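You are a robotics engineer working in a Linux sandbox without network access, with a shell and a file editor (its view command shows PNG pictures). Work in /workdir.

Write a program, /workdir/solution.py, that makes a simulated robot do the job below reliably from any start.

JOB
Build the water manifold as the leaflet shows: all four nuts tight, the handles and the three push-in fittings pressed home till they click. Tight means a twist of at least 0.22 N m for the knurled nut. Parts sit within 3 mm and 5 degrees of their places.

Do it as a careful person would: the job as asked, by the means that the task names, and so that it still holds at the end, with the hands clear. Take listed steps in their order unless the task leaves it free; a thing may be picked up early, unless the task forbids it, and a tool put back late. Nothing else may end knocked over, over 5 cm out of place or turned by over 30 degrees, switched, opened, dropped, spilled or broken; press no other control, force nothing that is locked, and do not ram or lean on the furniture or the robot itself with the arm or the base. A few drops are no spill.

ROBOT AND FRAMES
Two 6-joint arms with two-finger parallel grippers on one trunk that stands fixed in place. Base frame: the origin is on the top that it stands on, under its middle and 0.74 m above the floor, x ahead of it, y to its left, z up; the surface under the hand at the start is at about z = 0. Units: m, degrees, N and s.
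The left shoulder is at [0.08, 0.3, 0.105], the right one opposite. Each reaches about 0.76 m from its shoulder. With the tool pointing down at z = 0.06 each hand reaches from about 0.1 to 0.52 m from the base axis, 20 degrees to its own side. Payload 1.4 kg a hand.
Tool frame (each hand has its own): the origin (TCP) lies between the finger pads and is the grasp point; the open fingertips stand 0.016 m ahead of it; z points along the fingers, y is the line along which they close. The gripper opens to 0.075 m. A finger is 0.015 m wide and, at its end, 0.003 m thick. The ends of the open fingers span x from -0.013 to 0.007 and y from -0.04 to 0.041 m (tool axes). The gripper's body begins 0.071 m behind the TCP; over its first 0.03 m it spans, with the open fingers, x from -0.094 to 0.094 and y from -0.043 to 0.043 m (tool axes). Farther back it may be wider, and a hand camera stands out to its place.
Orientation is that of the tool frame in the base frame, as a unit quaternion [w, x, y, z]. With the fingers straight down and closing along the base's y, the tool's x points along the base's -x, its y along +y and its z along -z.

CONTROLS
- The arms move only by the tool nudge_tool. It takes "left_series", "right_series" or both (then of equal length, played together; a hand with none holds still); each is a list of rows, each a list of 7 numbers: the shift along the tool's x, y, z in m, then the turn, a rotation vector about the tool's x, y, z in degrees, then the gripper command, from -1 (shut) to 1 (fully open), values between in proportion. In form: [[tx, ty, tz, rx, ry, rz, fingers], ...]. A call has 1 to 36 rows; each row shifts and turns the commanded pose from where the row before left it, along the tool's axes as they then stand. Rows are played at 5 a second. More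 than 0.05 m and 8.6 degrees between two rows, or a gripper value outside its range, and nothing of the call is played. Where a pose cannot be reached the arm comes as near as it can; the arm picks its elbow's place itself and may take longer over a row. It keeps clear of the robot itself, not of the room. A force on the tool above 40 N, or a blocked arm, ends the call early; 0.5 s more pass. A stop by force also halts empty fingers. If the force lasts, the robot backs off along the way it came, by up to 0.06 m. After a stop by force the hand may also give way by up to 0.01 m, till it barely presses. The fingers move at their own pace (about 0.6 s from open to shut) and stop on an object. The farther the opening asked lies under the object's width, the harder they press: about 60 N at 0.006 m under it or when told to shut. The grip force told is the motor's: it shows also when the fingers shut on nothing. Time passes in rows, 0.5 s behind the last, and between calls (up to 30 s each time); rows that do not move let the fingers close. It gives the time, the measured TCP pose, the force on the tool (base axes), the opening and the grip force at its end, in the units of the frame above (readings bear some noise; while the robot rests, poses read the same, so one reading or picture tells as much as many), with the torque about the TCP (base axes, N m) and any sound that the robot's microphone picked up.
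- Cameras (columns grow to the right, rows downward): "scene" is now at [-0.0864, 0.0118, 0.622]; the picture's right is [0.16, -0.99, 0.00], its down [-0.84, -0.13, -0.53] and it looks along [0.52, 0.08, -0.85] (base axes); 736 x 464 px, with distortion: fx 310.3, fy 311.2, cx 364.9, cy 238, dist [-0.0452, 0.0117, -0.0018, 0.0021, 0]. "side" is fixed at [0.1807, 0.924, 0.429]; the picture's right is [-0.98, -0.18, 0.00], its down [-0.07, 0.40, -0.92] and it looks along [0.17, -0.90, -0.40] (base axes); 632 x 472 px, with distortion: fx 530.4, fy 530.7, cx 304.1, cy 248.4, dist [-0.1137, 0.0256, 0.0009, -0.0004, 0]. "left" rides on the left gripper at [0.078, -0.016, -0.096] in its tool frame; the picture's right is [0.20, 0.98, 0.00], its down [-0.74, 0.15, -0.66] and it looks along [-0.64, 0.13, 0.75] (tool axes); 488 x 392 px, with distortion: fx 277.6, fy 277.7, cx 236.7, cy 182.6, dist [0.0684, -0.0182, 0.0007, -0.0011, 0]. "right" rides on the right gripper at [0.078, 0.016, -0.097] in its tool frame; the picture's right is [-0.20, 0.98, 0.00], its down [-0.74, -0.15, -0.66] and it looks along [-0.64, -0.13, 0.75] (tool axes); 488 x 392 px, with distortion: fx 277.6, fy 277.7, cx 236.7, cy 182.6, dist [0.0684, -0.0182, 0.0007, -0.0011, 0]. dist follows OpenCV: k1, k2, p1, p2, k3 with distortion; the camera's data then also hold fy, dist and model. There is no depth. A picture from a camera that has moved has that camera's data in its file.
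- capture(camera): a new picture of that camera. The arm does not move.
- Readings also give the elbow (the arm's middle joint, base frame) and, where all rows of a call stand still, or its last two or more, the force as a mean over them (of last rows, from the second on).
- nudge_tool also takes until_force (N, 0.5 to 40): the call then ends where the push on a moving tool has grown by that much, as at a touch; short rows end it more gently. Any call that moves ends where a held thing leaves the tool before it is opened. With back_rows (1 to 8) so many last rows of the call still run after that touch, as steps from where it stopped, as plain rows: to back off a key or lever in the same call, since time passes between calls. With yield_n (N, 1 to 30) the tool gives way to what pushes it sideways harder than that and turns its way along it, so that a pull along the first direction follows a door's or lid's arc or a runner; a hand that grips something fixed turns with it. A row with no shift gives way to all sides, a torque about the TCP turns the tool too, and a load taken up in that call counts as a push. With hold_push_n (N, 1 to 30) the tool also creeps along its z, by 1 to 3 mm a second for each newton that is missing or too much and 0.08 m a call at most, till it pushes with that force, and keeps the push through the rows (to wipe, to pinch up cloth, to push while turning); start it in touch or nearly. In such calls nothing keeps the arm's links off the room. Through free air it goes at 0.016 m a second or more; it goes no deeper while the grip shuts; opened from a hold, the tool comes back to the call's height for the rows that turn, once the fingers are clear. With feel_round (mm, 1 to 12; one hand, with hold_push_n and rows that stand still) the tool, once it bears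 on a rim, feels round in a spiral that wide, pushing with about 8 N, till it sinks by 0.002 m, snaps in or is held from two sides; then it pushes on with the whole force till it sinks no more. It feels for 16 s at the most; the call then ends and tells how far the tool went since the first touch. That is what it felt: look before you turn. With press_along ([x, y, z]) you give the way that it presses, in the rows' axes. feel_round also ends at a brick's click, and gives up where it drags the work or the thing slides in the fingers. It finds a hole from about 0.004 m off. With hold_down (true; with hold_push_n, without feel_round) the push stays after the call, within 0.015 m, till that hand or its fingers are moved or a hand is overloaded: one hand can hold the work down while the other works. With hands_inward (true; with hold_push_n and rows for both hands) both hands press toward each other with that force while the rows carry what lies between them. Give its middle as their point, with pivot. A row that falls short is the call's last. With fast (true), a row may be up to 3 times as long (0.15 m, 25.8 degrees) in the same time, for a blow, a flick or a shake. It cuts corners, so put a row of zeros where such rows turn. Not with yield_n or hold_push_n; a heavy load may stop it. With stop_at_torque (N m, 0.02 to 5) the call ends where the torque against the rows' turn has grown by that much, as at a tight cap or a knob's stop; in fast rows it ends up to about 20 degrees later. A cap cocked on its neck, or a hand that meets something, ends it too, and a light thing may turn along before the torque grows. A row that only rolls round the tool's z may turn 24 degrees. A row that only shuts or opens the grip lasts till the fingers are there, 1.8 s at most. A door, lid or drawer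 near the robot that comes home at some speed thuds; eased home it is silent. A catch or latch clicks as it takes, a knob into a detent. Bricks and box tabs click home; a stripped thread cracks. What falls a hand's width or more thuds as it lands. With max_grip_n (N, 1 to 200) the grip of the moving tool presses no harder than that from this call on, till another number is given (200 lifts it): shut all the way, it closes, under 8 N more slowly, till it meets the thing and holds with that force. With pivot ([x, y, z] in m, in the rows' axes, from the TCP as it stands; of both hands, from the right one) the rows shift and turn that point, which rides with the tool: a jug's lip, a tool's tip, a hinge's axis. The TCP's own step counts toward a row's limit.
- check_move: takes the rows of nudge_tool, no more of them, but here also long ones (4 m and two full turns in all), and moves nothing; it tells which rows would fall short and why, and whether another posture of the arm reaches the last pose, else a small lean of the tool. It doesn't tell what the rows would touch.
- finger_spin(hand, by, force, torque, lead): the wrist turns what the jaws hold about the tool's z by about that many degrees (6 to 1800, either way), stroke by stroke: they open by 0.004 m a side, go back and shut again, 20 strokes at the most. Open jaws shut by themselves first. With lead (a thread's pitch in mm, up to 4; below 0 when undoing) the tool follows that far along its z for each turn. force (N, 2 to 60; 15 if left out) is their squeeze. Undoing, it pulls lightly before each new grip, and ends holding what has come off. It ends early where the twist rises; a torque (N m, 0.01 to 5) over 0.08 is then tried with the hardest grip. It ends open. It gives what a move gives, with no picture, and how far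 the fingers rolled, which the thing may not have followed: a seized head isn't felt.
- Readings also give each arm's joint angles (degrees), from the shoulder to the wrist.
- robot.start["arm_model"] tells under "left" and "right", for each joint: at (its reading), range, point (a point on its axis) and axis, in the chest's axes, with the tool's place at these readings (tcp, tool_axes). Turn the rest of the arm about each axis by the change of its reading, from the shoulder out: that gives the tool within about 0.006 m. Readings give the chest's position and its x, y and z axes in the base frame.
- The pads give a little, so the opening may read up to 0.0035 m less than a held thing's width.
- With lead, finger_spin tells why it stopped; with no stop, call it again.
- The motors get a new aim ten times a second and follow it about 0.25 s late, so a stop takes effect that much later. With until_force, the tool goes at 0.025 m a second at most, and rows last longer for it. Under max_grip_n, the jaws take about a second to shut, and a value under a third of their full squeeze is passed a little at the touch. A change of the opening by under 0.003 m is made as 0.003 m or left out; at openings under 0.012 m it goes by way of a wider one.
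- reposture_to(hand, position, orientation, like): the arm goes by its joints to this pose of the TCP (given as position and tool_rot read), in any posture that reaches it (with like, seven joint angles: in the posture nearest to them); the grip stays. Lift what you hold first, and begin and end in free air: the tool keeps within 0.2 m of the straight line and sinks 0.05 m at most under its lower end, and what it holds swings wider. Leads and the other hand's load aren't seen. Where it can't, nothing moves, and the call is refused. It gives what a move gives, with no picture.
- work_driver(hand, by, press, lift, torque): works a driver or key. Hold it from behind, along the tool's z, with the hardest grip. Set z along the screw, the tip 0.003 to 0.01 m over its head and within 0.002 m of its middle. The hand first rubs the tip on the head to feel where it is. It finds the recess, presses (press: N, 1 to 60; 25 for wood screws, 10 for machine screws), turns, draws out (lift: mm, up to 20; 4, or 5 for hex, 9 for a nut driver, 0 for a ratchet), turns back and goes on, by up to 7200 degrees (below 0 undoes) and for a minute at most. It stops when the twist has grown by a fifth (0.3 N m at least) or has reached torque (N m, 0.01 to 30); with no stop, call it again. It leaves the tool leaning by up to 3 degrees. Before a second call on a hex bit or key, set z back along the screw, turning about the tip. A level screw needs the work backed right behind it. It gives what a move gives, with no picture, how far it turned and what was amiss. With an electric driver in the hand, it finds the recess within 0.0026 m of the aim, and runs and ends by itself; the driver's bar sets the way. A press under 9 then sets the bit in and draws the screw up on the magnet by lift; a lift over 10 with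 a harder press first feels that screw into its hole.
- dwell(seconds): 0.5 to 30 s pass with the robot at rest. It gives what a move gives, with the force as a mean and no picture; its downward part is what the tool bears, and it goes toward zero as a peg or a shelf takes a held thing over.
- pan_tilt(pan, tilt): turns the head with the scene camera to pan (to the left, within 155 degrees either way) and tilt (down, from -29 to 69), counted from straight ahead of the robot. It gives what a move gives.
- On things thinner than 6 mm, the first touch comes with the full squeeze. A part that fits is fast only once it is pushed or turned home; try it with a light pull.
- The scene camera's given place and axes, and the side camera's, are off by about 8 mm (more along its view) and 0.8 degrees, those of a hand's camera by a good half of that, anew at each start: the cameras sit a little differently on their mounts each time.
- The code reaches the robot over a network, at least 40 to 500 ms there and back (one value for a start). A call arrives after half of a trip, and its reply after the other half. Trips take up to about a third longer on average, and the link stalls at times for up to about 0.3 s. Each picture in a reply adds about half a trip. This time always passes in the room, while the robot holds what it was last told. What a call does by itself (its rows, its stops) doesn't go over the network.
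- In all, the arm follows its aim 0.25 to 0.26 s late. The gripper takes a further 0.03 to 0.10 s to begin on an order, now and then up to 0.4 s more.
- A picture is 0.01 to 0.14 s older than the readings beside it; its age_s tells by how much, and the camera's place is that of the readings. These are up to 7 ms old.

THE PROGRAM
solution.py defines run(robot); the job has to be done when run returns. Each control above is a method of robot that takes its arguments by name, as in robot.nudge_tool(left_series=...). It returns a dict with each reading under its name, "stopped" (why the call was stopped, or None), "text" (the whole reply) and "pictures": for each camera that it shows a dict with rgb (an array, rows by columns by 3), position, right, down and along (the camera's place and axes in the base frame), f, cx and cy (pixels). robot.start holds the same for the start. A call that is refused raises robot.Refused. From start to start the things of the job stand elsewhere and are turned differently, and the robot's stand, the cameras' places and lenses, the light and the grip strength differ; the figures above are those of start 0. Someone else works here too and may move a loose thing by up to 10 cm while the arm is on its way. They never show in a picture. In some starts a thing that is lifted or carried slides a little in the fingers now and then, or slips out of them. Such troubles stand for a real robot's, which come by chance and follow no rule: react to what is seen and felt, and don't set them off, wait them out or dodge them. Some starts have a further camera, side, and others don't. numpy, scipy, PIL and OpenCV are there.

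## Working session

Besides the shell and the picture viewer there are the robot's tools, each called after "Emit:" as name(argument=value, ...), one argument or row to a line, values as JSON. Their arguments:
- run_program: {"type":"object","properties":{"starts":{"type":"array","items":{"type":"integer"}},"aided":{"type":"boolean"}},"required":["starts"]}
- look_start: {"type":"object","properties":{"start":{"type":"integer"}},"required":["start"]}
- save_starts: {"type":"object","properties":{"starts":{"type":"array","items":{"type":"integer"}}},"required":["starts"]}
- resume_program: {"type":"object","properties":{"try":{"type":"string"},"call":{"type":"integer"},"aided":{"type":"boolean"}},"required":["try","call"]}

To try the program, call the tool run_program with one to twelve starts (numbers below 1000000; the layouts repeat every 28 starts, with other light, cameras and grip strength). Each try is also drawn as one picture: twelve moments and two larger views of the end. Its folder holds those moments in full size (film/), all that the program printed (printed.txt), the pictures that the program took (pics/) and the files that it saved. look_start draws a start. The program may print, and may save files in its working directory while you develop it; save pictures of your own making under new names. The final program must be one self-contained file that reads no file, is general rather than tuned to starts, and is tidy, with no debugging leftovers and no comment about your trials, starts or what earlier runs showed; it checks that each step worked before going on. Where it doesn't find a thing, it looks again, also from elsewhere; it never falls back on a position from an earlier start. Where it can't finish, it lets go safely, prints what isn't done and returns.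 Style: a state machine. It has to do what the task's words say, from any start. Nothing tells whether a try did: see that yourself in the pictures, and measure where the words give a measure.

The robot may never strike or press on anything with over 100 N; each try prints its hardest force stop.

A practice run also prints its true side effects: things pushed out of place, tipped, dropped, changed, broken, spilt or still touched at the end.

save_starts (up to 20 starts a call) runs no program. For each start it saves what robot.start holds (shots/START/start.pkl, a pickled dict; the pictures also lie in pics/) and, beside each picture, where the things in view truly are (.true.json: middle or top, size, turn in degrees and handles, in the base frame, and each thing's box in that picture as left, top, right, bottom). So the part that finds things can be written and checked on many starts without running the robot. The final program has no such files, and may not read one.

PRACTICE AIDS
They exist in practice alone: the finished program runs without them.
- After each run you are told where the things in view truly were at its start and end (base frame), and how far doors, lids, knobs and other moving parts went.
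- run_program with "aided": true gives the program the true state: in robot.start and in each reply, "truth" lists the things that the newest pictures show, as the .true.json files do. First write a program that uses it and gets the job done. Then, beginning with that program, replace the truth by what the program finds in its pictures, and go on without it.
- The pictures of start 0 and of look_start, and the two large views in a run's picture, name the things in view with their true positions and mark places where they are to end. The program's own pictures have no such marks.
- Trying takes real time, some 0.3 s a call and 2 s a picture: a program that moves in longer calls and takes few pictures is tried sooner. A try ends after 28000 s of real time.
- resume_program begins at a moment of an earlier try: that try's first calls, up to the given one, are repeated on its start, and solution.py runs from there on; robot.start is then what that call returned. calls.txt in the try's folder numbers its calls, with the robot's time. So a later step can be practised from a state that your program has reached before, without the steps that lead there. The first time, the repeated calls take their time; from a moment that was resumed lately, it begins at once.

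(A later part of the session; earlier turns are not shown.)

```bash
cd /workdir && cat src/20_models.py src/30_find.py
```

```text
# ---------------------------------------------------------------------------- what the things look like

DECK = 18.0
ROW, SEAT, SOCKET = 45.0, 40.0, 112.0
PIPE_Z, SEAT_Z, SOCKET_Z = DECK + 21.3, DECK + 62.6, DECK + 55.0
COLLETS = {"vent": (ROW, SOCKET, 11.4, 6.75), "gauge": (ROW, -SOCKET, 9.85, 5.2), "arrester": (-ROW, -SOCKET, 12.85, 8.3)}


def block(low, high, look=None):
    corners = np.array(list(itertools.product(*zip(low, high))), float)
    return Solid(corners, look, corners)


def board_solids():
    """The bare manifold: x runs from the cold to the hot pipe, z = 0 is the bench."""
    solids = [block([-100, -160, 0], [100, 160, DECK])]
    for side, colour, label in ((1, "red", 11.05), (-1, "blue", -78.95)):
        x = side * ROW
        pipe = pose([x, 0, PIPE_Z], rx(-90))
        solids.append(rod(12.3, -137, 137, "brass").at(pipe))
        solids.append(Solid([[label + a, SOCKET + b, DECK] for a in (-7.9, 7.9) for b in (-19.85, 19.85)], colour))
        for end in (-1, 1):
            solids.append(rod(14.1, end * 136.2, end * 155.7, colour).at(pipe))
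            solids.append(block([x - 16.3, end * 78 - 4.9, DECK], [x + 16.3, end * 78 + 4.9, DECK + 35], colour))
            solids += placed([rod(7.5, 0, 27.5), rod(7.5, 27.5, 48, colour)],
                             pose([x, end * SEAT, DECK + 15.5], ry(90 * side)))
            solids += placed([rod(17.5, DECK + 6, DECK + 48), rod(14.3, DECK + 48, SEAT_Z),
                              disc(11.6, SEAT_Z, "dark"), disc(14.3, SEAT_Z, "any")], pose([x, end * SEAT, 0]))
    for x, y, outer, inner in COLLETS.values():
        solids += placed([rod(outer + 3, DECK + 6, SOCKET_Z - 5), disc(outer, SOCKET_Z, "grey"),
                          disc(inner, SOCKET_Z - 0.7, "not grey")], pose([x, y, 0]))
    return solids


BOARD = board_solids()
HOLDER = [block([-25, -45, 0], [25, 45, 23])]


@dataclass(eq=False)
class Kind:
    """A sort of part, a body of revolution with z = 0 at its lower end."""
    name: str
    solids: list
    cues: list          # what a search looks for: where, look, height, radius
    radius: float
    height: float
    width: float        # where it is gripped,
    band: tuple         # and between which heights
    rest: float = 0.0   # height of its lower end where it waits

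    def balls(self):
        points = np.concatenate([solid.points[::5] for solid in self.solids if solid.planes is not None])
        return np.c_[points, np.zeros(len(points))]

    def hold(self, pitch):
        """Its pose in a tool of this pitch: the fingertips reach down to the lower edge of the band."""
        axes, (low, high) = facing(0, pitch), self.band
        height = low - (axes @ [5, 0, 16])[2]
        middle, way = axes @ [-1, 0, 0] + UP * height, axes[:, 2]
        middle += way * ((low + high) / 2 - middle[2]) / way[2]
        return inverse(pose([-middle[0], 0, height], axes))


def handle(colour):
    return Kind(colour + " handle",
                [turned([(18.6, 0), (19.2, 18.5), (16.2, 22)], colour), disc(7, 22.6, "not " + colour)],
                [("top", colour, 21, 13), ("top", "not " + colour, 22, 2)], 19, 22, 38, (3, 18))


CARTRIDGE = Kind("cartridge",
                 [rod(10.6, 0.4, 26, "brass"), rod(13.7, 26, 29, "brass"), rod(6.9, 29, 52.4, "any"),
                  turned([(5.4, 52.4), (5.4, 63.6), (4.15, 66)], "any"), disc(4.15, 66, "any")],
                 [("wall", "brass", 8, 11), ("wall", "brass", 18, 11), ("top", "not brass", 60, 2)],
                 14, 66, 14, (32, 52))
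RING = Kind("ring", [rod(13.53, 1, 9, "any"), disc(13.53, 9, "not dark"), disc(7.3, 9, "dark")],
            [("top", "grey", 9, 10.5), ("hole", "light", 9, 10.5)], 13.5, 9, 27, (1.2, 9))
NUT = Kind("nut", [turned([(19.45, 0), (19.15, 27)], "any"), disc(19.05, 27, "any"), disc(7.33, 27, "dark")],
           [("top", "grey", 27, 14), ("wall", "not dark", 18, 20), ("hole", "light", 27, 14)], 20, 27, 39, (8, 27))
RED, BLUE = handle("red"), handle("blue")
GAUGE = Kind("gauge", [rod(5, 0, 32.5), rod(25, 32.5, 52.2, "dark"), disc(23.6, 52.2, "not dark")],
             [("top", "grey", 52, 16), ("top", "not dark", 52, 16), ("wall", "dark", 42, 25)], 25, 52, 50, (33, 52), 8)
VENT = Kind("vent", [rod(6.5, 0, 24), rod(17, 24, 52, "any"), disc(17, 52, "any"), rod(6, 52, 62, "dark|not brass")],
            [("wall", "brass", 32, 17), ("wall", "brass", 45, 17), ("wall", "dark", 58, 6)], 17, 62, 34, (28, 52), 8)
ARRESTER = Kind("arrester", [rod(8, 0, 30), turned([(13.8, 31), (13.8, 101), (9, 108)], "any"), disc(9, 108, "any")],
                [("wall", "copper", z, 14) for z in (42, 70, 96)], 14, 108, 28, (45, 75), 8)
KINDS = (ARRESTER, GAUGE, VENT, CARTRIDGE, RED, BLUE, RING, NUT)

LEAFLET_WIDTH, LEAFLET_LENGTH, LEAFLET_LEAN = 424.0, 303.0, 30.0


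def leaflet_solids():
    """The card on its stand: its foot lies along y and it leans toward +x."""
    face = carry(pose(axes=ry(LEAFLET_LEAN)),
                 [[0, end * LEAFLET_WIDTH / 2, z] for end in (-1, 1) for z in (0, LEAFLET_LENGTH)])
    stand = np.r_[face, face * [1.6, 1, 0]]
    return [Solid(face, "any"), Solid(stand, coarse=stand)]


LEAFLET = leaflet_solids()


# ---------------------------------------------------------------------------- finding things

UNSEEN = {"light": 0.8, "wood": 0.6}


class Overview:
    """A picture laid flat on level planes, over a grid of places on the bench."""

    def __init__(self, picture, low, high, cell):
        self.picture, self.cell = picture, cell
        self.grid = np.stack(np.meshgrid(*(np.arange(a, b, cell) for a, b in zip(low, high)), indexing="ij"), -1)
        way = picture.camera[:2, 3] - self.grid
        self.toward_eye = way / (norm(way, axis=-1, keepdims=True) + 1)
        self.layers = {}
        self.scores = []  #D

    def layer(self, look, height, forward=0.0):
        if (height, forward) not in self.layers:
            points = np.dstack([self.grid + forward * self.toward_eye, np.full(self.grid.shape[:2], height)])
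            pixels = self.picture.pixels(points)
            self.layers[height, forward] = self.picture.colours(pixels), pixels
        colours, pixels = self.layers[height, forward]
        return np.where(self.picture.shows(pixels), likeness(look, colours), UNSEEN.get(look, 0.25)).astype(np.float32)

    def moved(self, layer, offset):
        matrix = np.array([[1, 0, -offset[1] / self.cell], [0, 1, -offset[0] / self.cell]])
        return cv2.warpAffine(layer, matrix, layer.shape[::-1])

    def around(self, look, height, radius):
        """The likeness at eight points round each place, in rising order."""
        layer = self.layer(look, height)
        return np.sort([self.moved(layer, point) for point in circle(radius, 0, 8)], 0)

    def cue(self, where, look, height, radius):
        if where == "wall":
            return cv2.GaussianBlur(self.layer(look, height, radius), (0, 0), 0.25 * radius / self.cell)
        if where == "hole":
            middle = cv2.GaussianBlur(self.layer(look, height), (0, 0), 2.0 / self.cell)
            return ramp(self.around(look, height, radius)[:3].mean(0) - middle, 0.01, 0.09)
        return self.around(look, height, radius)[:6].mean(0)

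    def peaks(self, score, least, apart, most):
        score, found = score.copy(), []
        while len(found) < most and score.max() > least:
            place = self.grid[np.unravel_index(score.argmax(), score.shape)]
            found.append((place, float(score.max())))
            score[norm(self.grid - place, axis=-1) < apart] = 0
        return found

    def locate(self, solids, marks, headings, tries):
        """The x, y and heading at which marks (look, x, y, z) show their looks and the outline fits, or None."""
        layers = {(look, z): cv2.GaussianBlur(self.layer(look, z), (0, 0), 1.2) for look, _, _, z in marks}
        scores = np.array([sum(self.moved(layers[look, z], rz(heading) @ [x, y, 0]) for look, x, y, z in marks)
                           for heading in headings])
        view, best, least = inverse(self.picture.camera), None, 0.45
        for place, _ in self.peaks(scores.max(0), 0, 30, tries):
            row, column = np.rint((place - self.grid[0, 0]) / self.cell).astype(int)
            guess = np.r_[place, headings[scores[:, row, column].argmax()]]
            fit = fit_outline(self.picture, solids, lambda v: view @ shifted(on_bench(guess + v[:3]), UP * v[3]),
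                              np.diag([10, 10, 2.5, 8]) ** 2, reach=9, spacing=2)
            if fit.share > least:
                best, least = guess + fit.values[:3], fit.share
        return best

    def find(self, kind, scenery, most, least):
        """The places of at most so many parts of a kind. What is found is hidden in the picture."""
        cues = [self.cue(where, look, kind.rest + z, radius) for where, look, z, radius in kind.cues]
        score = np.maximum(np.prod(cues, 0), 0) ** (1 / len(cues))
        score *= ramp(self.around("wood", kind.rest + 5, kind.radius + 16)[4:].mean(0), 0.1, 0.7)
        view, rated = inverse(self.picture.camera), []

        def rate(place, strength):
            frame = pose([*place, kind.rest])
            fit = fit_outline(self.picture, kind.solids, lambda v: view @ shifted(frame, [*v, 0]),
                              np.eye(2) * 3.0 ** 2, spacing=1.5)
            return np.sqrt(strength) * fit.share * ramp(fit.outline.visible, 0.1, 0.4), place + fit.values, strength

        for place, strength in self.peaks(score, 0.28, 12, 60):
            foot, top = np.array([[[*place, 5]], [[*place, kind.rest + kind.height + 25]]])
            free = gaps(foot, scenery)[0] > kind.radius / 2 and not covered(top, self.picture.camera[:3, 3], scenery)[0]
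            if free and len(rated) < most + 10:
                rated.append(rate(place, strength))
        found = []
        for _, place, strength in sorted(rated, key=lambda one: -one[0]):
            if len(found) < most and rate(place, strength)[0] > least:
                self.scores.append((kind.name, rate(place, strength)[0], place))  #D
                found.append(place)
                self.picture.hide(placed(kind.solids, pose([*place, kind.rest])), 1)
        return found


def on_bench(values):
    return pose([values[0], values[1], 0], rz(values[2]))


def find_board(picture):
    marks = [(look, side * ROW, y, PIPE_Z + 4) for side, colour in ((1, "red"), (-1, "blue"))
             for look, ys in ((colour, (-146, -78, 78, 146)), ("brass", (-112, -40, 0, 40, 112))) for y in ys]
    return Overview(picture, (-100, -600), (800, 600), 5.0).locate(BOARD, marks, range(-180, 180, 3), 2)


def find_leaflet(picture, board):
    half, slope = LEAFLET_WIDTH / 2, np.tan(np.radians(LEAFLET_LEAN))
    marks = []
    for look, inward in (("grey", 9), ("wood", -9)):
        marks += [(look, inward, y, 0) for y in np.linspace(20 - half, half - 20, 14)]
        marks += [(look, z * slope, end * (half - inward), z) for end in (-1, 1) for z in (15, 35, 55, 75)]
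    middle = carry(on_bench(board), [250, 0, 0])[:2]
    headings = board[2] + np.arange(-16, 17, 2)
    return Overview(picture, middle - 260, middle + 260, 4.0).locate(LEAFLET, marks, headings, 10)
```

```bash
cd /workdir && cat src/40_kinematics.py src/50_belief.py src/60_arm.py
```

```text
# ---------------------------------------------------------------------------- the robot's build

SIDES = {"left": -1, "right": 1}
LOW = np.array([-148.0, -88, 2, -88, 2, -118])
HIGH = np.array([173.0, 118, 175, 88, 178, 118])
SHOULDER, UPPER_ARM, FOREARM, FOREARM_BEND, WRIST = 20.0, 264.0, 252.2, 13.76, 74.0
TOOL = np.array([44.0, 0, 166.3])
WIDEST = 75.0


def foot_of(side):
    return np.array([60.0, -300 * side, 105])


def chain(side, q):
    """The frames at the first five joints, and the tool's."""
    steps = (pose(foot_of(side), rz(side * q[0])), pose([SHOULDER, 0, 0], ry(q[1])), pose(UPPER_ARM * UP, ry(q[2])),
             pose(ry(-FOREARM_BEND) @ UP * FOREARM, ry(q[3])),
             pose(WRIST * UP, rx(side * (q[4] - 90)) @ rz(side * q[5])), pose(TOOL))
    return list(itertools.accumulate(steps, np.matmul))


def joints_for(side, tool):
    """The joint angles that give a pose of the tool, or None beyond the arm's length."""
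    wrist = carry(tool, -TOOL) - foot_of(side)
    axes = rz(-bearing(wrist)) @ tool[:3, :3]
    pitch = bearing([axes[2, 2], axes[0, 2]]) % 360
    axes = ry(-pitch) @ axes
    sway = bearing([axes[2, 2], -axes[1, 2]])
    roll = bearing((rx(-sway) @ axes)[:, 0])
    out, _, up = [norm(wrist[:2]) - SHOULDER, 0, wrist[2]] - WRIST * ry(pitch)[:, 2]
    cosine = (out * out + up * up - UPPER_ARM ** 2 - FOREARM ** 2) / (2 * UPPER_ARM * FOREARM)
    if abs(cosine) > 1:
        return None
    bend = np.arccos(cosine)
    lift = bearing([up, out]) - bearing([UPPER_ARM + FOREARM * cosine, FOREARM * np.sin(bend)])
    elbow = np.degrees(bend) + FOREARM_BEND
    return np.array([side * bearing(wrist), lift, elbow, pitch - lift - elbow, 90 + side * sway, side * roll])


def within_limits(q, margin=1.5):
    return q is not None and (q > LOW + margin).all() and (q < HIGH - margin).all() and q[2] > 26


def weight_torques(side, frames):
    """About what the arm's weight asks of each joint, in N m."""
    at = [frame[:3, 3] for frame in frames]
    masses = np.array([1.3, 0.9, 0.45, 0.85])
    middles = np.array([(at[1] + at[2]) / 2, (at[2] + at[3]) / 2, (at[3] + at[4]) / 2, carry(frames[4], [6, 0, 54])])
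    axes = [frames[1][:3, 1]] * 3 + [side * frames[3][:3, 0]]
    torques = np.zeros(6)
    for joint, axis in enumerate(axes, 1):
        lever = masses[joint - 1:] @ (middles[joint - 1:] - at[joint])
        torques[joint] = 0.00981 * (lever[0] * axis[1] - lever[1] * axis[0])
    return torques


def facing(yaw, pitch, roll=0.0):
    """Tool axes: fingers down, then raised by the pitch to point toward the yaw."""
    return rz(yaw) @ ry(180 - pitch) @ rz(roll)


FINGER_EDGES = (
    np.array([[4.6, -25.2, -72.2], [5.9, -23.7, -49.3], [6.5, -7.6, -12.7], [7.3, -2.2, 13.0], [5.2, -0.5, 15.0],
              [-6.2, 0, 13.0], [-49.6, -2.5, -35.1]]),
    np.array([[-49.4, 1.8, -35.3], [-11.4, -0.6, 7.4], [4.4, -0.3, 16.5], [6.2, 2.2, 14.8], [6.1, 7.2, -12.4],
              [8.8, 25.0, -60.4]]))


def finger_edges(side, opening):
    edges = [edge + [0, sign * opening / 2, 0] for edge, sign in zip(FINGER_EDGES, (-1, 1))]
    return [Ridge((edge * [1, side, 1])[::side], "dark") for edge in edges]


def hand_solids(opening):
    """The pieces of the hand that its own camera sees, in the tool's frame."""
    tip = [[7, 0, 15], [-7, 0, 14], [7, 3, 14], [6.5, 8, -13], [6.5, 0, -13], [-31, 0, -13], [-28, 8, -13]]
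    root = tip[3:] + [[-72, 0, -60], [-72, 25, -60], [6, 25, -49], [6, 25, -72], [6, 0, -72]]
    pieces = [(np.array(piece) + [0, opening / 2, 0]) * [1, sign, 1] for piece in (tip, root) for sign in (-1, 1)]
    return [Solid(piece, coarse=piece) for piece in pieces] + [block([-94, -62, -100], [0, 62, -66])]


def hand_balls():
    """Balls (x, y, z, radius) that fill the shut hand, and the way each goes as it opens."""
    balls = []
    for z in (14, 6, -3, -13, -24, -37, -50, -62):
        radius = np.interp(-z, [-14, 13, 50], [2, 4, 12])
        back = np.interp(-z, [-14, 35, 60], [-10, -50, -94])
        for x in np.linspace(7 - radius, back + radius, int(2 - back // 14)):
            balls += [(x, sign * radius, z, radius, sign) for sign in (-1, 1)]
    balls += [(x, y, -88, 18, 0) for x in (-78, -44, -10) for y in (-28, 0, 28)]
    balls += [(-44, 0, z, 36, 0) for z in (-120, -155, -185)]
    balls += [(86, y, -106, 18, 0) for y in (-16, 16)] + [(x, 0, -116, 14, 0) for x in (10, 35, 60)]
    balls = np.array(balls, float)
    return balls[:, :4], np.outer(balls[:, 4], [0, 0.5, 0, 0])


HAND_BALLS, HAND_SPREAD = hand_balls()


def carry_balls(frame, balls):
    return np.c_[carry(frame, balls[:, :3]), balls[:, 3]]


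def limb_balls(frames):
    at = [frame[:3, 3] for frame in frames[1:5]]
    middles = np.r_[np.linspace(at[0], at[1], 5)[1:], np.linspace(at[1], at[2], 6)[1:], [at[3]]]
    return np.r_[np.c_[middles, np.full(len(middles), 42)], [[*carry(frames[3], [-45, 0, WRIST]), 40]]]


MAST = [rod(48, 0, 62), rod(38, 62, 108), rod(21, 0, 480).at(pose([6, 0, 80], ry(-18)))]


# ---------------------------------------------------------------------------- estimation

class Belief:
    """A Kalman filter over named blocks: the errors of arms and cameras, and the places of things."""

    def __init__(self):
        self.mean, self.covariance = np.zeros(0), np.zeros((0, 0))
        self.blocks, self.used = {}, set()

    def __getitem__(self, name):
        self.used.add(name)
        return self.mean[self.blocks[name]]

    def put(self, name, spread, mean=0.0):
        if name not in self.blocks:
            self.blocks[name] = len(self.mean) + np.arange(len(spread))
            self.mean, self.covariance = np.pad(self.mean, (0, len(spread))), np.pad(self.covariance, (0, len(spread)))
        self.fade(name, spread, 0.0)
        self.mean[self.blocks[name]] = mean

    def fade(self, name, spread, kept):
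        """Keeps only a share of what is known about a block that wanders round zero."""
        block = self.blocks[name]
        self.mean[block] *= kept
        self.covariance[block] *= kept
        self.covariance[:, block] *= kept
        self.loosen(name, np.sqrt(1 - kept * kept) * np.asarray(spread))

    def loosen(self, name, spread):
        block = self.blocks[name]
        self.covariance[block, block] += np.square(spread)

    def slopes(self, pose_of):
        """A pose that follows from the belief, and how each of the belief's numbers nudges it."""
        self.used = set()
        frame, slopes = pose_of(), np.zeros((6, len(self.mean)))
        for index in np.concatenate([self.blocks[name] for name in self.used]):
            self.mean[index] += 0.01
            slopes[:, index] = difference(pose_of(), frame) / 0.01
            self.mean[index] -= 0.01
        return frame, slopes

    def sight(self, picture, solids, view_of, slack, least, reach=40):
        """Seeks the solids where they are expected, and learns from it if enough of their outline shows.

        The slack is the error that a single sighting keeps, however sharp the picture.
        """
        view, slopes = self.slopes(view_of)
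        cross = self.covariance @ slopes.T
        prior = slopes @ cross + np.diag(np.square(slack))
        spread = picture.focal[0] * np.sqrt(np.linalg.eigvalsh(prior[:3, :3])[-1]) / norm(view[:3, 3])
        fit = fit_outline(picture, solids, lambda v: nudged(view, v), prior,
                          reach=int(np.clip(3 * spread, 6, reach)), spacing=2.0)
        fit.accepted = fit.share > least and fit.count > 10 and fit.outline.visible > 0.1
        self.trace = (picture, solids, nudged(view, fit.values), fit, float(fit.values @ np.linalg.solve(prior, fit.values)))  #D
        if fit.accepted:
            gain = cross @ np.linalg.inv(prior)
            self.mean += gain @ fit.values
            self.covariance += gain @ (fit.covariance - prior) @ gain.T
            self.covariance = (self.covariance + self.covariance.T) / 2
        return fit


# ---------------------------------------------------------------------------- moving an arm

class Trouble(Exception):
    """A step did not go as planned."""


class Arm:
    """One arm. Its readings are off, so poses are true ones, found through the belief."""
    PLAY = np.array([0.8, 0.8, 0.6, 0.17, 0.17, 0.2])
    SHAKE = np.array([0.75, 1.05, -1.05, 1.5, 1.5, 1.5])

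    def __init__(self, robot, belief, name):
        self.robot, self.belief, self.name, self.side = robot, belief, name, SIDES[name]
        belief.put((name, "offsets"), [0.8, 0.8, 0.7, 1.8, 2.2, 2.6])
        belief.put((name, "sag"), [0, 0.03, 0.05, 0.15, 0.8, 0], [0, 0.04, 0.05, 0.4, 1.2, 0])
        belief.put((name, "stand"), [1.5, 1.5, 1.0, 0.3, 0.6, 0.1])
        belief.put((name, "mount"), [3, 3, 3, 0.35, 0.35, 0.35])
        belief.put((name, "play"), self.PLAY)
        self.reply = robot.start
        self.aim = self.reading()
        self.joints = joints_for(self.side, self.aim)
        self.jaws = WIDEST
        self.nominal_mount = None
        self.load, self.nominal_hold = None, None

    # -- what is known

    def reading(self):
        w, x, y, z = self.reply[self.name + "_tool_rot"]
        return pose(1000 * np.array(self.reply[self.name + "_position"]), Rotation.from_quat([x, y, z, w]).as_matrix())

    @property
    def opening(self):
        return 1000 * self.reply[self.name + "_opening"]

    def tool(self, joints=None):
        """Where the tool truly is when the joints read so."""
        joints, belief = self.joints if joints is None else joints, self.belief
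        sag = belief[self.name, "sag"] * weight_torques(self.side, chain(self.side, joints))
        foot = pose(foot_of(self.side))
        stand = nudged(foot, belief[self.name, "stand"]) @ inverse(foot)
        tool = chain(self.side, joints + belief[self.name, "offsets"] + sag)[-1]
        return nudged(stand @ tool, belief[self.name, "play"])

    def mount(self):
        return nudged(self.nominal_mount, self.belief[self.name, "mount"])

    def camera(self):
        return self.tool() @ self.mount()

    def hold(self):
        """The pose of the load in the tool's frame."""
        return screw(self.belief[self.name, "hold"]) @ self.nominal_hold

    def balls(self, joints, opening, kind=None, hold=None):
        """Balls that fill the arm, the hand and a part held in it."""
        hand = [HAND_BALLS + opening * HAND_SPREAD] + ([carry_balls(hold, kind.balls())] if kind else [])
        return np.r_[carry_balls(self.tool(joints), np.concatenate(hand)), limb_balls(chain(self.side, joints))]

    def solve(self, target, margin=1.5, rounds=3):
        """The readings at which the tool is truly at the target, or None out of reach."""
        joints = joints_for(self.side, target)
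        for _ in range(rounds):
            if joints is not None:
                joints = joints_for(self.side, target @ inverse(self.tool(joints)) @ chain(self.side, joints)[-1])
        return joints if within_limits(joints, margin) else None

    def heading(self, place):
        return bearing(place[:2] - foot_of(self.side)[:2])

    # -- orders

    def note(self, reply):
        """Takes in the readings of a reply. The aim is known to lie within the joints' friction of them."""
        self.reply, before = reply, self.joints
        self.joints = joints_for(self.side, self.reading())
        self.belief.fade((self.name, "play"), self.PLAY, 0.93 * np.exp(-np.abs(self.joints - before).max() / 60))
        if "measured one" in (reply["stopped"] or "") or "out of reach" in reply["text"]:
            self.aim = self.reading()

    def follow(self, aims, expect_stop=False, **options):
        """Plays aims that are given as the readings would be."""
        for first in range(0, len(aims), 36):
            rows = []
            for aim in aims[first:first + 36]:
                step = unscrew(inverse(self.aim) @ aim)
                rows.append(np.r_[step[:3] / 1000, step[3:], np.clip(2 * self.jaws / WIDEST - 1, -1, 1)].tolist())
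                self.aim = aim
            self.note(self.robot.nudge_tool(**{self.name + "_series": rows}, **options))
            if self.reply["stopped"] and not expect_stop:
                raise Trouble(self.reply["stopped"])
        return self.reply

    def anchor(self, friction=0.6):
        """In free air the aim lies within the joints' friction of the readings: this keeps it from drifting."""
        aimed = joints_for(self.side, self.aim)
        self.aim = chain(self.side, np.clip(aimed, self.joints - friction, self.joints + friction))[-1]

    def swing(self, route):
        """Goes through postures, straight in the joints, with a gentle start and end."""
        aims, start = [], joints_for(self.side, self.aim)
        for end in route:
            way = np.abs(end - start)
            count = int(2 + max(way[:3].sum() / 3.0, way[3:].sum() / 4.0, (way[0] + way[4:].sum() + abs(sum((end - start)[1:4]))) / 5.0))
            for share in (1 - np.cos(np.linspace(0, np.pi, count + 1)[1:])) / 2:
                aims.append(chain(self.side, start + share * (end - start))[-1])
            start = end
        self.follow(aims)
        self.anchor()

    def aim_for(self, target):
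        joints = self.solve(target, 0.3)
        if joints is None:
            raise Trouble("a pose is out of reach")
        return chain(self.side, joints)[-1]

    def line_to(self, aim, step):
        way = difference(aim, self.aim)
        count = int(1 + max(norm(way[:3]) / step, norm(way[3:]) / 5))
        return [nudged(self.aim, way * (row + 1) / count) for row in range(count)]

    def glide(self, target, step=12.0, **options):
        """Goes to a true pose in a straight line."""
        return self.follow(self.line_to(self.aim_for(target), step), **options)

    def settle(self, target, vigour=1.0):
        """Goes to a true pose with a fading shake, which frees the joints from their friction."""
        aim = self.aim_for(target)
        joints = joints_for(self.side, aim)
        shakes = [joints + self.SHAKE * vigour * (1 - row / 8) * (-1) ** row for row in range(8)]
        shakes = [chain(self.side, np.clip(shake, LOW + 0.3, HIGH - 0.3))[-1] for shake in shakes]
        self.follow(self.line_to(aim, 12.0) + shakes + [aim] * 2)
        self.anchor(0.05)

    def set_jaws(self, opening, **options):
        self.jaws = opening
        return self.follow([self.aim] * 3, **options)

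    def capture(self):
        picture = Picture(self.robot.capture(camera=self.name)["pictures"][self.name])
        if self.nominal_mount is None:
            self.nominal_mount = inverse(self.reading()) @ picture.given
        return picture
```

```bash
cd /workdir && cat src/70_cell.py e_common.py e2.py
```

```text
# ---------------------------------------------------------------------------- the work place

@dataclass(eq=False)
class Part:
    kind: Kind
    home: np.ndarray = None     # its pose on the board, once it is there


class Cell:
    """The bench with all that is on it, and the ways of the arms across it."""
    BOARD_SLACK = (0.15, 0.15, 0.3, 0.12, 0.12, 0.08)
    PART_SLACK = (0.15, 0.15, 0.8, 1.0, 1.0, 1.0)
    FAR_SLACK = (1.5, 1.5, 3.0, 0.2, 0.2, 0.2)

    def __init__(self, robot):
        self.robot, self.belief = robot, Belief()
        self.arms = [Arm(robot, self.belief, name) for name in SIDES]
        self.belief.put("scene", [8, 8, 14, 0.7, 0.7, 0.7])
        self.parts, self.furniture = [], list(MAST)

    # -- where things are

    def board(self):
        return on_bench(self.belief["board"])

    def frame(self, part):
        if part.home is not None:
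            return self.board() @ part.home
        return pose(self.belief[part])

    def standing(self):
        return [part for part in self.parts if all(part is not arm.load for arm in self.arms)]

    def loose(self, kind=None):
        return [part for part in self.standing() if part.home is None and kind in (None, part.kind)]

    def scenery(self, without=()):
        solids = self.furniture + (placed(BOARD, self.board()) if "board" in self.belief.blocks else [])
        for part in self.standing():
            if part not in without:
                solids += placed(part.kind.solids, self.frame(part))
        return [solid.unsought() for solid in solids if solid.planes is not None]

    # -- seeing

    def sight_part(self, picture, camera, part, slack=PART_SLACK, least=0.45):
        others = placed(self.scenery([part]), inverse(self.frame(part)))
        fit = self.belief.sight(picture, part.kind.solids + others, lambda: inverse(camera()) @ self.frame(part),
                                slack, least)
        debug_sight(self, part.kind.name)  #D
        picture.camera = camera()
        return fit

    def sight_board(self, picture, camera, slack=BOARD_SLACK):
        fitted = [solid.unsought() for part in self.standing() if part.home is not None
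                  for solid in placed(part.kind.solids, part.home)]
        fit = self.belief.sight(picture, BOARD + fitted, lambda: inverse(camera()) @ self.board(), slack, 0.45, 60)
        debug_sight(self, "board")  #D
        picture.camera = camera()
        return fit

    def sight_fingers(self, arm, picture):
        fit = self.belief.sight(picture, finger_edges(arm.side, arm.opening), lambda: inverse(arm.mount()),
                                (0.3, 0.3, 0.3, 0.1, 0.1, 0.1), 0.3, 24)
        debug_sight(self, "fingers")  #D
        return fit

    def sight_load(self, arm, picture):
        solids = arm.load.kind.solids + placed(hand_solids(arm.opening), inverse(arm.hold()))
        fit = self.belief.sight(picture, solids, lambda: inverse(arm.mount()) @ arm.hold(),
                                (0.1, 0.1, 0.5, 0.4, 0.4, 0.4), 0.4, 20)
        debug_sight(self, "load")  #D
        return fit

    def hide_hand(self, arm, picture):
        picture.camera = arm.mount()
        picture.hide(hand_solids(arm.opening) + (placed(arm.load.kind.solids, arm.hold()) if arm.load else []))
        picture.camera = arm.camera()
        return picture

    def look(self, arm):
        return self.hide_hand(arm, arm.capture())

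    def overlook(self, pan, tilt):
        """A picture from the head, and a function that gives its camera's true pose."""
        self.robot.pan_tilt(pan=float(pan), tilt=float(tilt))
        picture = Picture(self.robot.capture(camera="scene")["pictures"]["scene"])

        def camera():
            return picture.given @ screw(self.belief["scene"])

        picture.camera = camera()
        return picture, camera

    def discover(self, picture, camera, wanted, view, slack):
        """Adds parts that the picture shows and that are not known yet, so many of each kind at the most."""
        picture.hide(placed(BOARD, self.board()), 1)
        for part in self.standing():
            picture.hide(placed(part.kind.solids, self.frame(part)), 1)
        for kind in KINDS:
            if wanted.get(kind, 0) > 0:
                hidden = picture.hidden.copy()
                places = view.find(kind, self.scenery(), wanted[kind], 0.45)
                hidden, picture.hidden = picture.hidden, hidden
                for place in places:
                    part = Part(kind)
                    self.parts.append(part)
                    self.belief.put(part, [12, 12, 5 if kind.rest else 0], [*place, kind.rest])
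                    self.sight_part(picture, camera, part, slack, 0.3)
                picture.hidden = hidden

    # -- going

    def room(self, arm, joints, obstacles, opening, kind=None, hold=None):
        balls = arm.balls(joints, opening, kind, hold)
        return float((gaps(balls[:, :3], obstacles) - balls[:, 3]).min())

    def stance(self, arm, kind, hold, place, rise, opening, obstacles, upright=True):
        """The best heading for handling a part at a place and so far above it, and what that costs."""
        best = (np.inf, None)
        for swivel in (0, 12, -12, 25, -25, 40, -40, 55, -55, 70, -70, 85, -85, 100, -100):
            cost = 1.5 * abs(swivel / 90) ** 1.5
            yaw = arm.heading(place) + swivel
            tool = pose(place, rz(yaw)) @ inverse(hold)
            way = UP if upright else -tool[:3, 2]
            postures = [arm.solve(shifted(tool, way * rise * share), 2.0, 1) for share in (1, 0.4, 0) if cost < best[0]]
            if postures and all(joints is not None for joints in postures):
                room = min(self.room(arm, joints, obstacles, opening) for joints in postures)
                cost += 60 / room ** 1.5 if room > 2 else np.inf
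                best = min(best, (cost, yaw), key=lambda one: one[0])
        return best

    def detours(self, arm, joints):
        """The posture, and higher and more folded ones near it."""
        tool = chain(arm.side, joints)[-1]
        outward = rz(arm.side * joints[0])
        found = [joints]
        for lift, pull in ((40, 0), (80, 0), (60, 50), (120, 30), (100, 110), (170, 70), (150, 190), (110, -110)):
            for pitch in (0, 8, 16, 24, 32, 40):
                change = np.r_[outward @ [-pull, 0, lift], -pitch * outward[:, 1]]
                raised = joints_for(arm.side, nudged(tool, change))
                if within_limits(raised, 2.0):
                    found.append(raised)
                    break
        return found

    def travel(self, arm, goal, margin=22.0):
        """Takes the arm to a posture by the shortest detour that keeps clear of everything."""
        obstacles = self.scenery() + [block([-900, -900, 0], [900, 900, 30])]
        load = (arm.load.kind, arm.hold()) if arm.load else ()
        ends = [(arm.tool(end)[:3, 3], self.room(arm, end, obstacles, arm.opening, *load)) for end in (arm.joints, goal)]

        def lack(start, end):
            worst = 0.0
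            for joints in np.linspace(start, end, int(2 + np.abs(end - start).max() / 2.5)):
                at = chain(arm.side, joints)[-1][:3, 3]
                needed = min(margin, *(room - 2 + 0.12 * max(norm(at - place) - 40, 0) for place, room in ends))
                worst = max(worst, needed - self.room(arm, joints, obstacles, arm.opening, *load))
            return worst

        def length(route):
            return (np.abs(np.diff([arm.joints, *route], axis=0)) * [1, 1, 1, 0.5, 0.3, 0.1]).sum()

        outs = [(out, lack(arm.joints, out)) for out in self.detours(arm, arm.joints)]
        backs = [(back, lack(back, goal)) for back in self.detours(arm, goal)]
        routes = [([out, back, goal], max(first, last)) for out, first in outs for back, last in backs]
        best, least = None, 12.0
        for route, short in sorted(routes, key=lambda one: length(one[0])):
            short = max(short, lack(*route[:2])) if short < least else short
            if short < least:
                best, least = route, short
        if best is None:
            raise Trouble("no clear way for the %s arm" % arm.name)
        arm.swing(best)

    def park(self, arm):
        parked = joints_for(arm.side, pose([60, -550 * arm.side, 200], facing(-90 * arm.side, 15)))
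        if np.abs(arm.joints - parked).max() > 3:
            self.travel(arm, parked)


def begin(robot):
    c=Cell(robot)
    for arm in c.arms: c.park(arm)
    pic,cam=c.overlook(-3,58)
    c.belief.put("board",[15,15,2],find_board(pic)); c.sight_board(pic,cam,c.FAR_SLACK)
    lf=find_leaflet(pic,c.belief["board"]); c.furniture+=placed(LEAFLET,on_bench(lf))
    c.discover(pic,cam,{k:1 if k.rest else 2 if 'handle' in k.name else 4 for k in KINDS},Overview(pic,(-150,-650),(820,650),3.),c.FAR_SLACK)
    for arm in c.arms[::-1]:
        for (x,y,z,yaw,pitch,roll,op) in ((-20,-arm.side*10+40,200,0,25,0,75),(-50,30-arm.side*60,160,-20*arm.side,12,25,50),(-10,60-arm.side*60,155,20*arm.side,18,-30,30)):
            at=carry(c.board(),[x,y,z]); q=arm.solve(pose(at,facing(arm.heading(at)+yaw,pitch,roll)))
            if q is None: say('unreach',arm.name,at); continue
            arm.jaws=op; c.travel(arm,q); pic=arm.capture(); c.sight_fingers(arm,pic); c.hide_hand(arm,pic); c.sight_board(pic,arm.camera)
        say(arm.name,*[c.belief[arm.name,k] for k in('offsets','sag','stand','mount')],c.belief['board'])
        c.park(arm)
    return c
STEM_TOP=SEAT_Z-26+66
def slot(kind,x,y):
    z,entry={CARTRIDGE:(SEAT_Z-26,SEAT_Z),RING:(SEAT_Z+3,STEM_TOP),NUT:(SEAT_Z-6,STEM_TOP),RED:(STEM_TOP-16,STEM_TOP),BLUE:(STEM_TOP-16,STEM_TOP)}.get(kind,(SOCKET_Z-16,SOCKET_Z))
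    return np.array([x,y,z]),entry-z
def st(arm,tag):
    r=arm.reply; low=(arm.tool()@arm.hold()) if arm.nominal_hold is not None else arm.tool()
    say(tag,'low',low[:3,3],'tilt',np.degrees(low[:2,2]),'lag',difference(arm.reading(),arm.aim),'F',r[arm.name+'_ft_force'],'T',r[arm.name+'_torque'],'open',arm.opening,r[arm.name+'_grip_force'])
def tru(c,kind,at):
    for l in LOG[::-1]:
        if l[0]=='capture':
            for t in l[2].get('truth') or []:
                p=1e3*np.array(t.get('centre',t.get('top')))
                if norm(p[:2]-at[:2])<20: say('   truth',{k:v for k,v in t.items() if k not in('box','size')})
            return
def plan(c,kind,home,depth):
    best=(np.inf,)
    at=carry(c.board(),home)
    for arm in c.arms:
        for pitch in (10,14,18,22,26,30):
            hold=kind.hold(pitch); c2,_=c.stance(arm,kind,hold,at+UP*3,depth+8,kind.width+10,c.scenery([p for p in c.parts if norm(c.frame(p)[:2,3]-at[:2])<5]))
            if c2==np.inf: continue
            for p in c.loose(kind):
                c1,yaw=c.stance(arm,kind,hold,c.frame(p)[:3,3],max(kind.height-kind.band[0]+10,30),kind.width+16,c.scenery([p]),bool(kind.rest))
                best=min(best,(c1+c2+((pitch-10)/10)**2,arm,pitch,p,yaw),key=lambda b:b[0])
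    say('plan',kind.name,home,best[0],*((best[1].name,best[2],c.belief[best[3]],best[4]) if best[1:] else ()))
    return best[1:]
def pick(c,arm,pitch,p,yaw,**grip):
    kind=p.kind;hold=kind.hold(pitch);rise=max(kind.height-kind.band[0]+10,30)
    def T(up):
        t=pose(c.frame(p)[:3,3],rz(yaw))@inverse(hold); return shifted(t,up*(UP if kind.rest else -t[:3,2]))
    for o in c.arms:
        if o is not arm: c.park(o)
    arm.jaws=75; c.travel(arm,arm.solve(T(rise)))
    if not c.sight_part(c.look(arm),arm.camera,p).accepted: c.parts.remove(p); return False
    arm.jaws=kind.width+16; arm.settle(T(rise),.7); arm.glide(T(6),6)
    if not c.sight_part(c.look(arm),arm.camera,p).accepted: say('lost')
    arm.settle(T(0),.3); say('grasp err',difference(arm.tool(),T(0)),c.belief[p])
    arm.nominal_hold=inverse(arm.tool())@pose(c.frame(p)[:3,3],rz(yaw)); arm.nominal_hold[1,3]=0
    c.belief.put((arm.name,'hold'),[1,1,.8,1.5,1.5,.1])
    arm.set_jaws(0,**grip); arm.load=p; st(arm,'gripped')
    c.sight_load(arm,arm.capture())
    arm.glide(shifted(arm.tool(),T(rise)[:3,3]-T(0)[:3,3]),5); st(arm,'lifted')
    c.belief.loosen((arm.name,'hold'),[1,.3,.5,1,2,0]); c.sight_load(arm,arm.capture()); say('hold',c.belief[arm.name,'hold'])
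    return True
def align(c,arm,home,depth):
    kind=arm.load.kind;at=carry(c.board(),home)
    _,yaw=c.stance(arm,kind,arm.hold(),at+UP*3,depth+5,kind.width+10,c.scenery([p for p in c.parts if norm(c.frame(p)[:2,3]-at[:2])<5]))
    T=lambda up:pose(carry(c.board(),home)+UP*up,rz(yaw))@inverse(arm.hold())
    c.travel(arm,arm.solve(T(depth+10),.5))
    for up,v in((10,1),(5,.6),(5,.6),(5,.6)):
        arm.settle(T(depth+up),v); pic=arm.capture(); c.belief.loosen((arm.name,'hold'),[.5,.1,.3,.3,1,0]); c.sight_load(arm,pic); c.hide_hand(arm,pic); c.sight_board(pic,arm.camera)
        e=difference(arm.tool(),T(depth+up)); say('align',e,'hold',c.belief[arm.name,'hold'])
        if up==5 and norm(e[:2])<.6: break
    say('target',carry(c.board(),home))
    return T
def release(c,arm,home,T,depth):
    p=arm.load; arm.set_jaws(p.kind.width+12); arm.load=None; p.home=pose(home); st(arm,'released')
    arm.glide(T(depth+5),5); arm.set_jaws(75); inspect(c,arm,p)
def inspect(c,arm,p):
    pic=c.look(arm); c.sight_board(pic,arm.camera); V=inverse(arm.camera()); F=c.frame(p)
    f=fit_outline(pic,p.kind.solids+placed(c.scenery([p]),inverse(F)),lambda v:V@nudged(F,v),np.diag([.5,.5,4,1,1,.1])**2,reach=18)
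    say('inspect',p.kind.name,f.share,f.values,'z',F[2,3]+f.values[2]); tru(c,p.kind,F[:3,3])
def down(arm,T,ups,**k):
    for u in ups: arm.glide(T(u),2,expect_stop=True,**k); st(arm,'down %.0f'%u)
def fetch(c,kind,x,y,**grip):
    home,depth=slot(kind,x,y)
    while True:
        arm,*rest=plan(c,kind,home,depth)
        if pick(c,arm,*rest,**grip): return arm,home,depth,align(c,arm,home,depth)
def run(robot):
    c=begin(robot); x,y=-ROW,SEAT
    for kind in (CARTRIDGE,RING,NUT,RED):
        arm,home,depth,T=fetch(c,kind,x,y); p=arm.load
        down(arm,T,[depth,depth-5,depth/2,0,-4])
        if kind is RED:
            arm.follow([arm.aim]*15,expect_stop=True,hold_push_n=28); st(arm,'pushed'); arm.aim=arm.reading()
        release(c,arm,home,T,depth)
        if kind is NUT:
            c.park(c.arms[0]); arm=c.arms[1]; at=carry(c.board(),home); G=lambda up,pitch:pose(at+UP*up,rz(arm.heading(at)))@inverse(NUT.hold(pitch))
            arm.jaws=55; c.travel(arm,arm.solve(G(50,12))); arm.settle(G(30,8)); c.sight_board(c.look(arm),arm.camera)
            V=pose(carry(c.board(),home)+UP*25,facing(arm.heading(at),0)); arm.settle(V,.6); c.sight_board(c.look(arm),arm.camera); arm.settle(V,.4)
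            arm.nominal_hold=None; st(arm,'round nut')
            for k in range(4):
                arm.note(robot.finger_spin(hand=arm.name,by=720,force=20,torque=.35,lead=1.5)); st(arm,'spun')
                if arm.reply['stopped'] or 'twist' in arm.reply['text']: break
            arm.aim=arm.reading(); arm.set_jaws(55); st(arm,'still'); arm.glide(G(45,12),5); arm.set_jaws(75); inspect(c,arm,p)
    for kind in (GAUGE,VENT,ARRESTER):
        arm,home,depth,T=fetch(c,kind,*COLLETS[kind.name][:2])
        down(arm,T,[depth,depth-5,depth/2,0,-4])
        arm.follow([arm.aim]*15,expect_stop=True,hold_push_n=28); st(arm,'pushed'); arm.aim=arm.reading()
        release(c,arm,home,T,depth+(50 if kind is ARRESTER else 15))
    for arm in c.arms: c.park(arm)
```

```bash
cd /workdir && cat dev.py fake.py tr.py mont.py; ls runs; ls runs/009_start1 runs/009_start1/film | head -40
```

```text
import os
os.environ['OMP_NUM_THREADS']=os.environ['OPENBLAS_NUM_THREADS']='1'
import glob as _g,pickle,json,os,time,sys
for _f in sorted(_g.glob('/workdir/src/*.py')): exec(compile(open(_f).read(),_f,'exec'))
from mont import mont
from ut import shots
import glob
np.set_printoptions(suppress=True,linewidth=200,precision=3)
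def toolT(o,h):
    q=o[h+'_tool_rot']; return pose(1000*np.array(o[h+'_position']),Rotation.from_quat([q[1],q[2],q[3],q[0]]).as_matrix())
def draw(pic,items,sc=2,crop=None):
    im=cv2.resize(np.clip(pic.rgb[...,::-1],0,255).astype(np.uint8),None,fx=sc,fy=sc,interpolation=cv2.INTER_CUBIC)
    for solids,view in items:
        o=Outline(pic,solids,view).search(3); s=o.support()
        for p,v in zip(o.pixels,s): cv2.circle(im,tuple(np.rint(((p+.5)*sc-.5)*8).astype(int).tolist()),8,(0,255,0) if v>.4 else (255,0,255),-1,cv2.LINE_AA,3)
    if crop is not None: im=im[int(crop[1]*sc):int(crop[3]*sc),int(crop[0]*sc):int(crop[2]*sc)]
    return im
def scene_pic(data):
    pic=Picture(data);b=find_board(pic);B=on_bench(b)
    f=fit_outline(pic,BOARD,lambda v:inverse(pic.camera)@nudged(B,v),np.diag([10,10,10,.5,.5,3])**2,reach=9,spacing=2)
    B=nudged(B,f.values);b=np.array([B[0,3],B[1,3],bearing(B[:3,0])]);pic.camera=on_bench(b)@inverse(B)@pic.camera
    return pic,b,f
def start_of(st): return pickle.load(open(f'shots/{st}/start.pkl','rb'))
STARTS=[s for s in range(28) if s!=22]
import fake
def debug_sight(*a): pass
def say(*a): pass
def runlog(run): return pickle.load(open(run+'/log.pkl','rb'))
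def runpic(run,L,call):
    (c,m),=L['log'][call-1][2]['pictures'].items(); p=Picture(fake.load_pic(run,call,c,m)); p.name=c; return p
"""replay a logged run offline:  python3 fake.py runs/008_start0  (runs solution.py against the logged replies)"""
import sys,pickle,cv2,glob,os,numpy as np
_F={}
def load_pic(run,i,cam,meta):
    if run not in _F:
        calls=[n+1 for n,l in enumerate(pickle.load(open(run+'/log.pkl','rb'))['log']) if l[0]=='capture']
        fs=sorted(glob.glob(run+'/pics/*.png'),key=lambda f:int(os.path.basename(f).split('_')[0]))
        _F[run]=dict(zip(calls,fs[-len(calls):]))
    assert cam in _F[run][i]
    return dict(meta,rgb=cv2.imread(_F[run][i])[...,::-1].copy())
class Done(BaseException): pass
class Replay:
    class Refused(Exception): pass
    def __init__(s,run,upto=None): d=pickle.load(open(run+'/log.pkl','rb')); s.run=os.path.abspath(run); s.log=d['log'][:upto]; s.start=d['start']; s.i=0
    def __getattr__(s,n):
        def f(**k):
            if s.i>=len(s.log): raise Done('end of log')
            m,_,o=s.log[s.i]; s.i+=1
            if m!=n: raise Done(f'diverged at {s.i}: {n} vs logged {m}')
            return dict(o,pictures={c:load_pic(s.run,s.i,c,p) for c,p in o['pictures'].items()})
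        return f
if __name__=='__main__':
    import solution; r=Replay(sys.argv[1],int(sys.argv[2]) if sys.argv[2:] else None); os.chdir('/tmp')
    try: solution.run(r)
    except Done as e: print(e)
import json,glob,os
def truth(s):
    T={}
    for f in glob.glob(f'shots/{s}/pics/*.true.json'):
        for t in json.load(open(f))['things']:
            T[(t['name'],tuple(t.get('centre',t.get('top',[0]))))]=t
    return T
if __name__=='__main__':
    names=set()
    for s in range(28):
        if not os.path.exists(f'shots/{s}'): continue
        T=truth(s)
        names|={(k[0],tuple(t['size'])) for k,t in T.items()}
        if s in (0,2,12,26,19,21,23): print(s,len(T),' '.join(f"{k[0].split()[-1][0]}({k[1][0]*1000:.0f},{k[1][1]*1000:.0f})" for k in sorted(T)))
    print(names)
import sys,cv2,numpy as np,glob,os
def mont(ims,cols,out='v/a.jpg',sc=1,labels=None):
    o=[]
    for i,im in enumerate(ims):
        im=cv2.resize(im,None,fx=sc,fy=sc,interpolation=cv2.INTER_CUBIC if sc>1 else cv2.INTER_AREA)
        if labels: cv2.putText(im,str(labels[i]),(3,14),0,.5,(0,255,255),1)
        o.append(im)
    H=max(i.shape[0] for i in o);W=max(i.shape[1] for i in o)
    o=[np.pad(i,((0,H-i.shape[0]),(0,W-i.shape[1]),(0,0))) for i in o]
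    while len(o)%cols: o.append(o[0]*0)
    cv2.imwrite(out,np.vstack([np.hstack(o[i:i+cols]) for i in range(0,len(o),cols)]),[1,93])
if __name__=='__main__':
    fs=sys.argv[3:]
    mont([cv2.imread(f) for f in fs],int(sys.argv[1]),sc=float(sys.argv[2]),labels=[os.path.basename(f)[:-4] for f in fs])
003_start2
004_start0
005_start0
006_start0
006_start1
006_start4
006_start9
007_start0
007_start9
008_start3
008_start5
008_start9
009_start1
009_start9
runs/009_start1:
calls.txt
film
film.png
log.pkl
pics
printed.txt
say.txt
solution.py

runs/009_start1/film:
00_0s.png
01_26s.png
02_55s.png
03_83s.png
04_107s.png
05_138s.png
06_180s.png
07_215s.png
08_264s.png
09_319s.png
10_429s.png
11_479s.png
```

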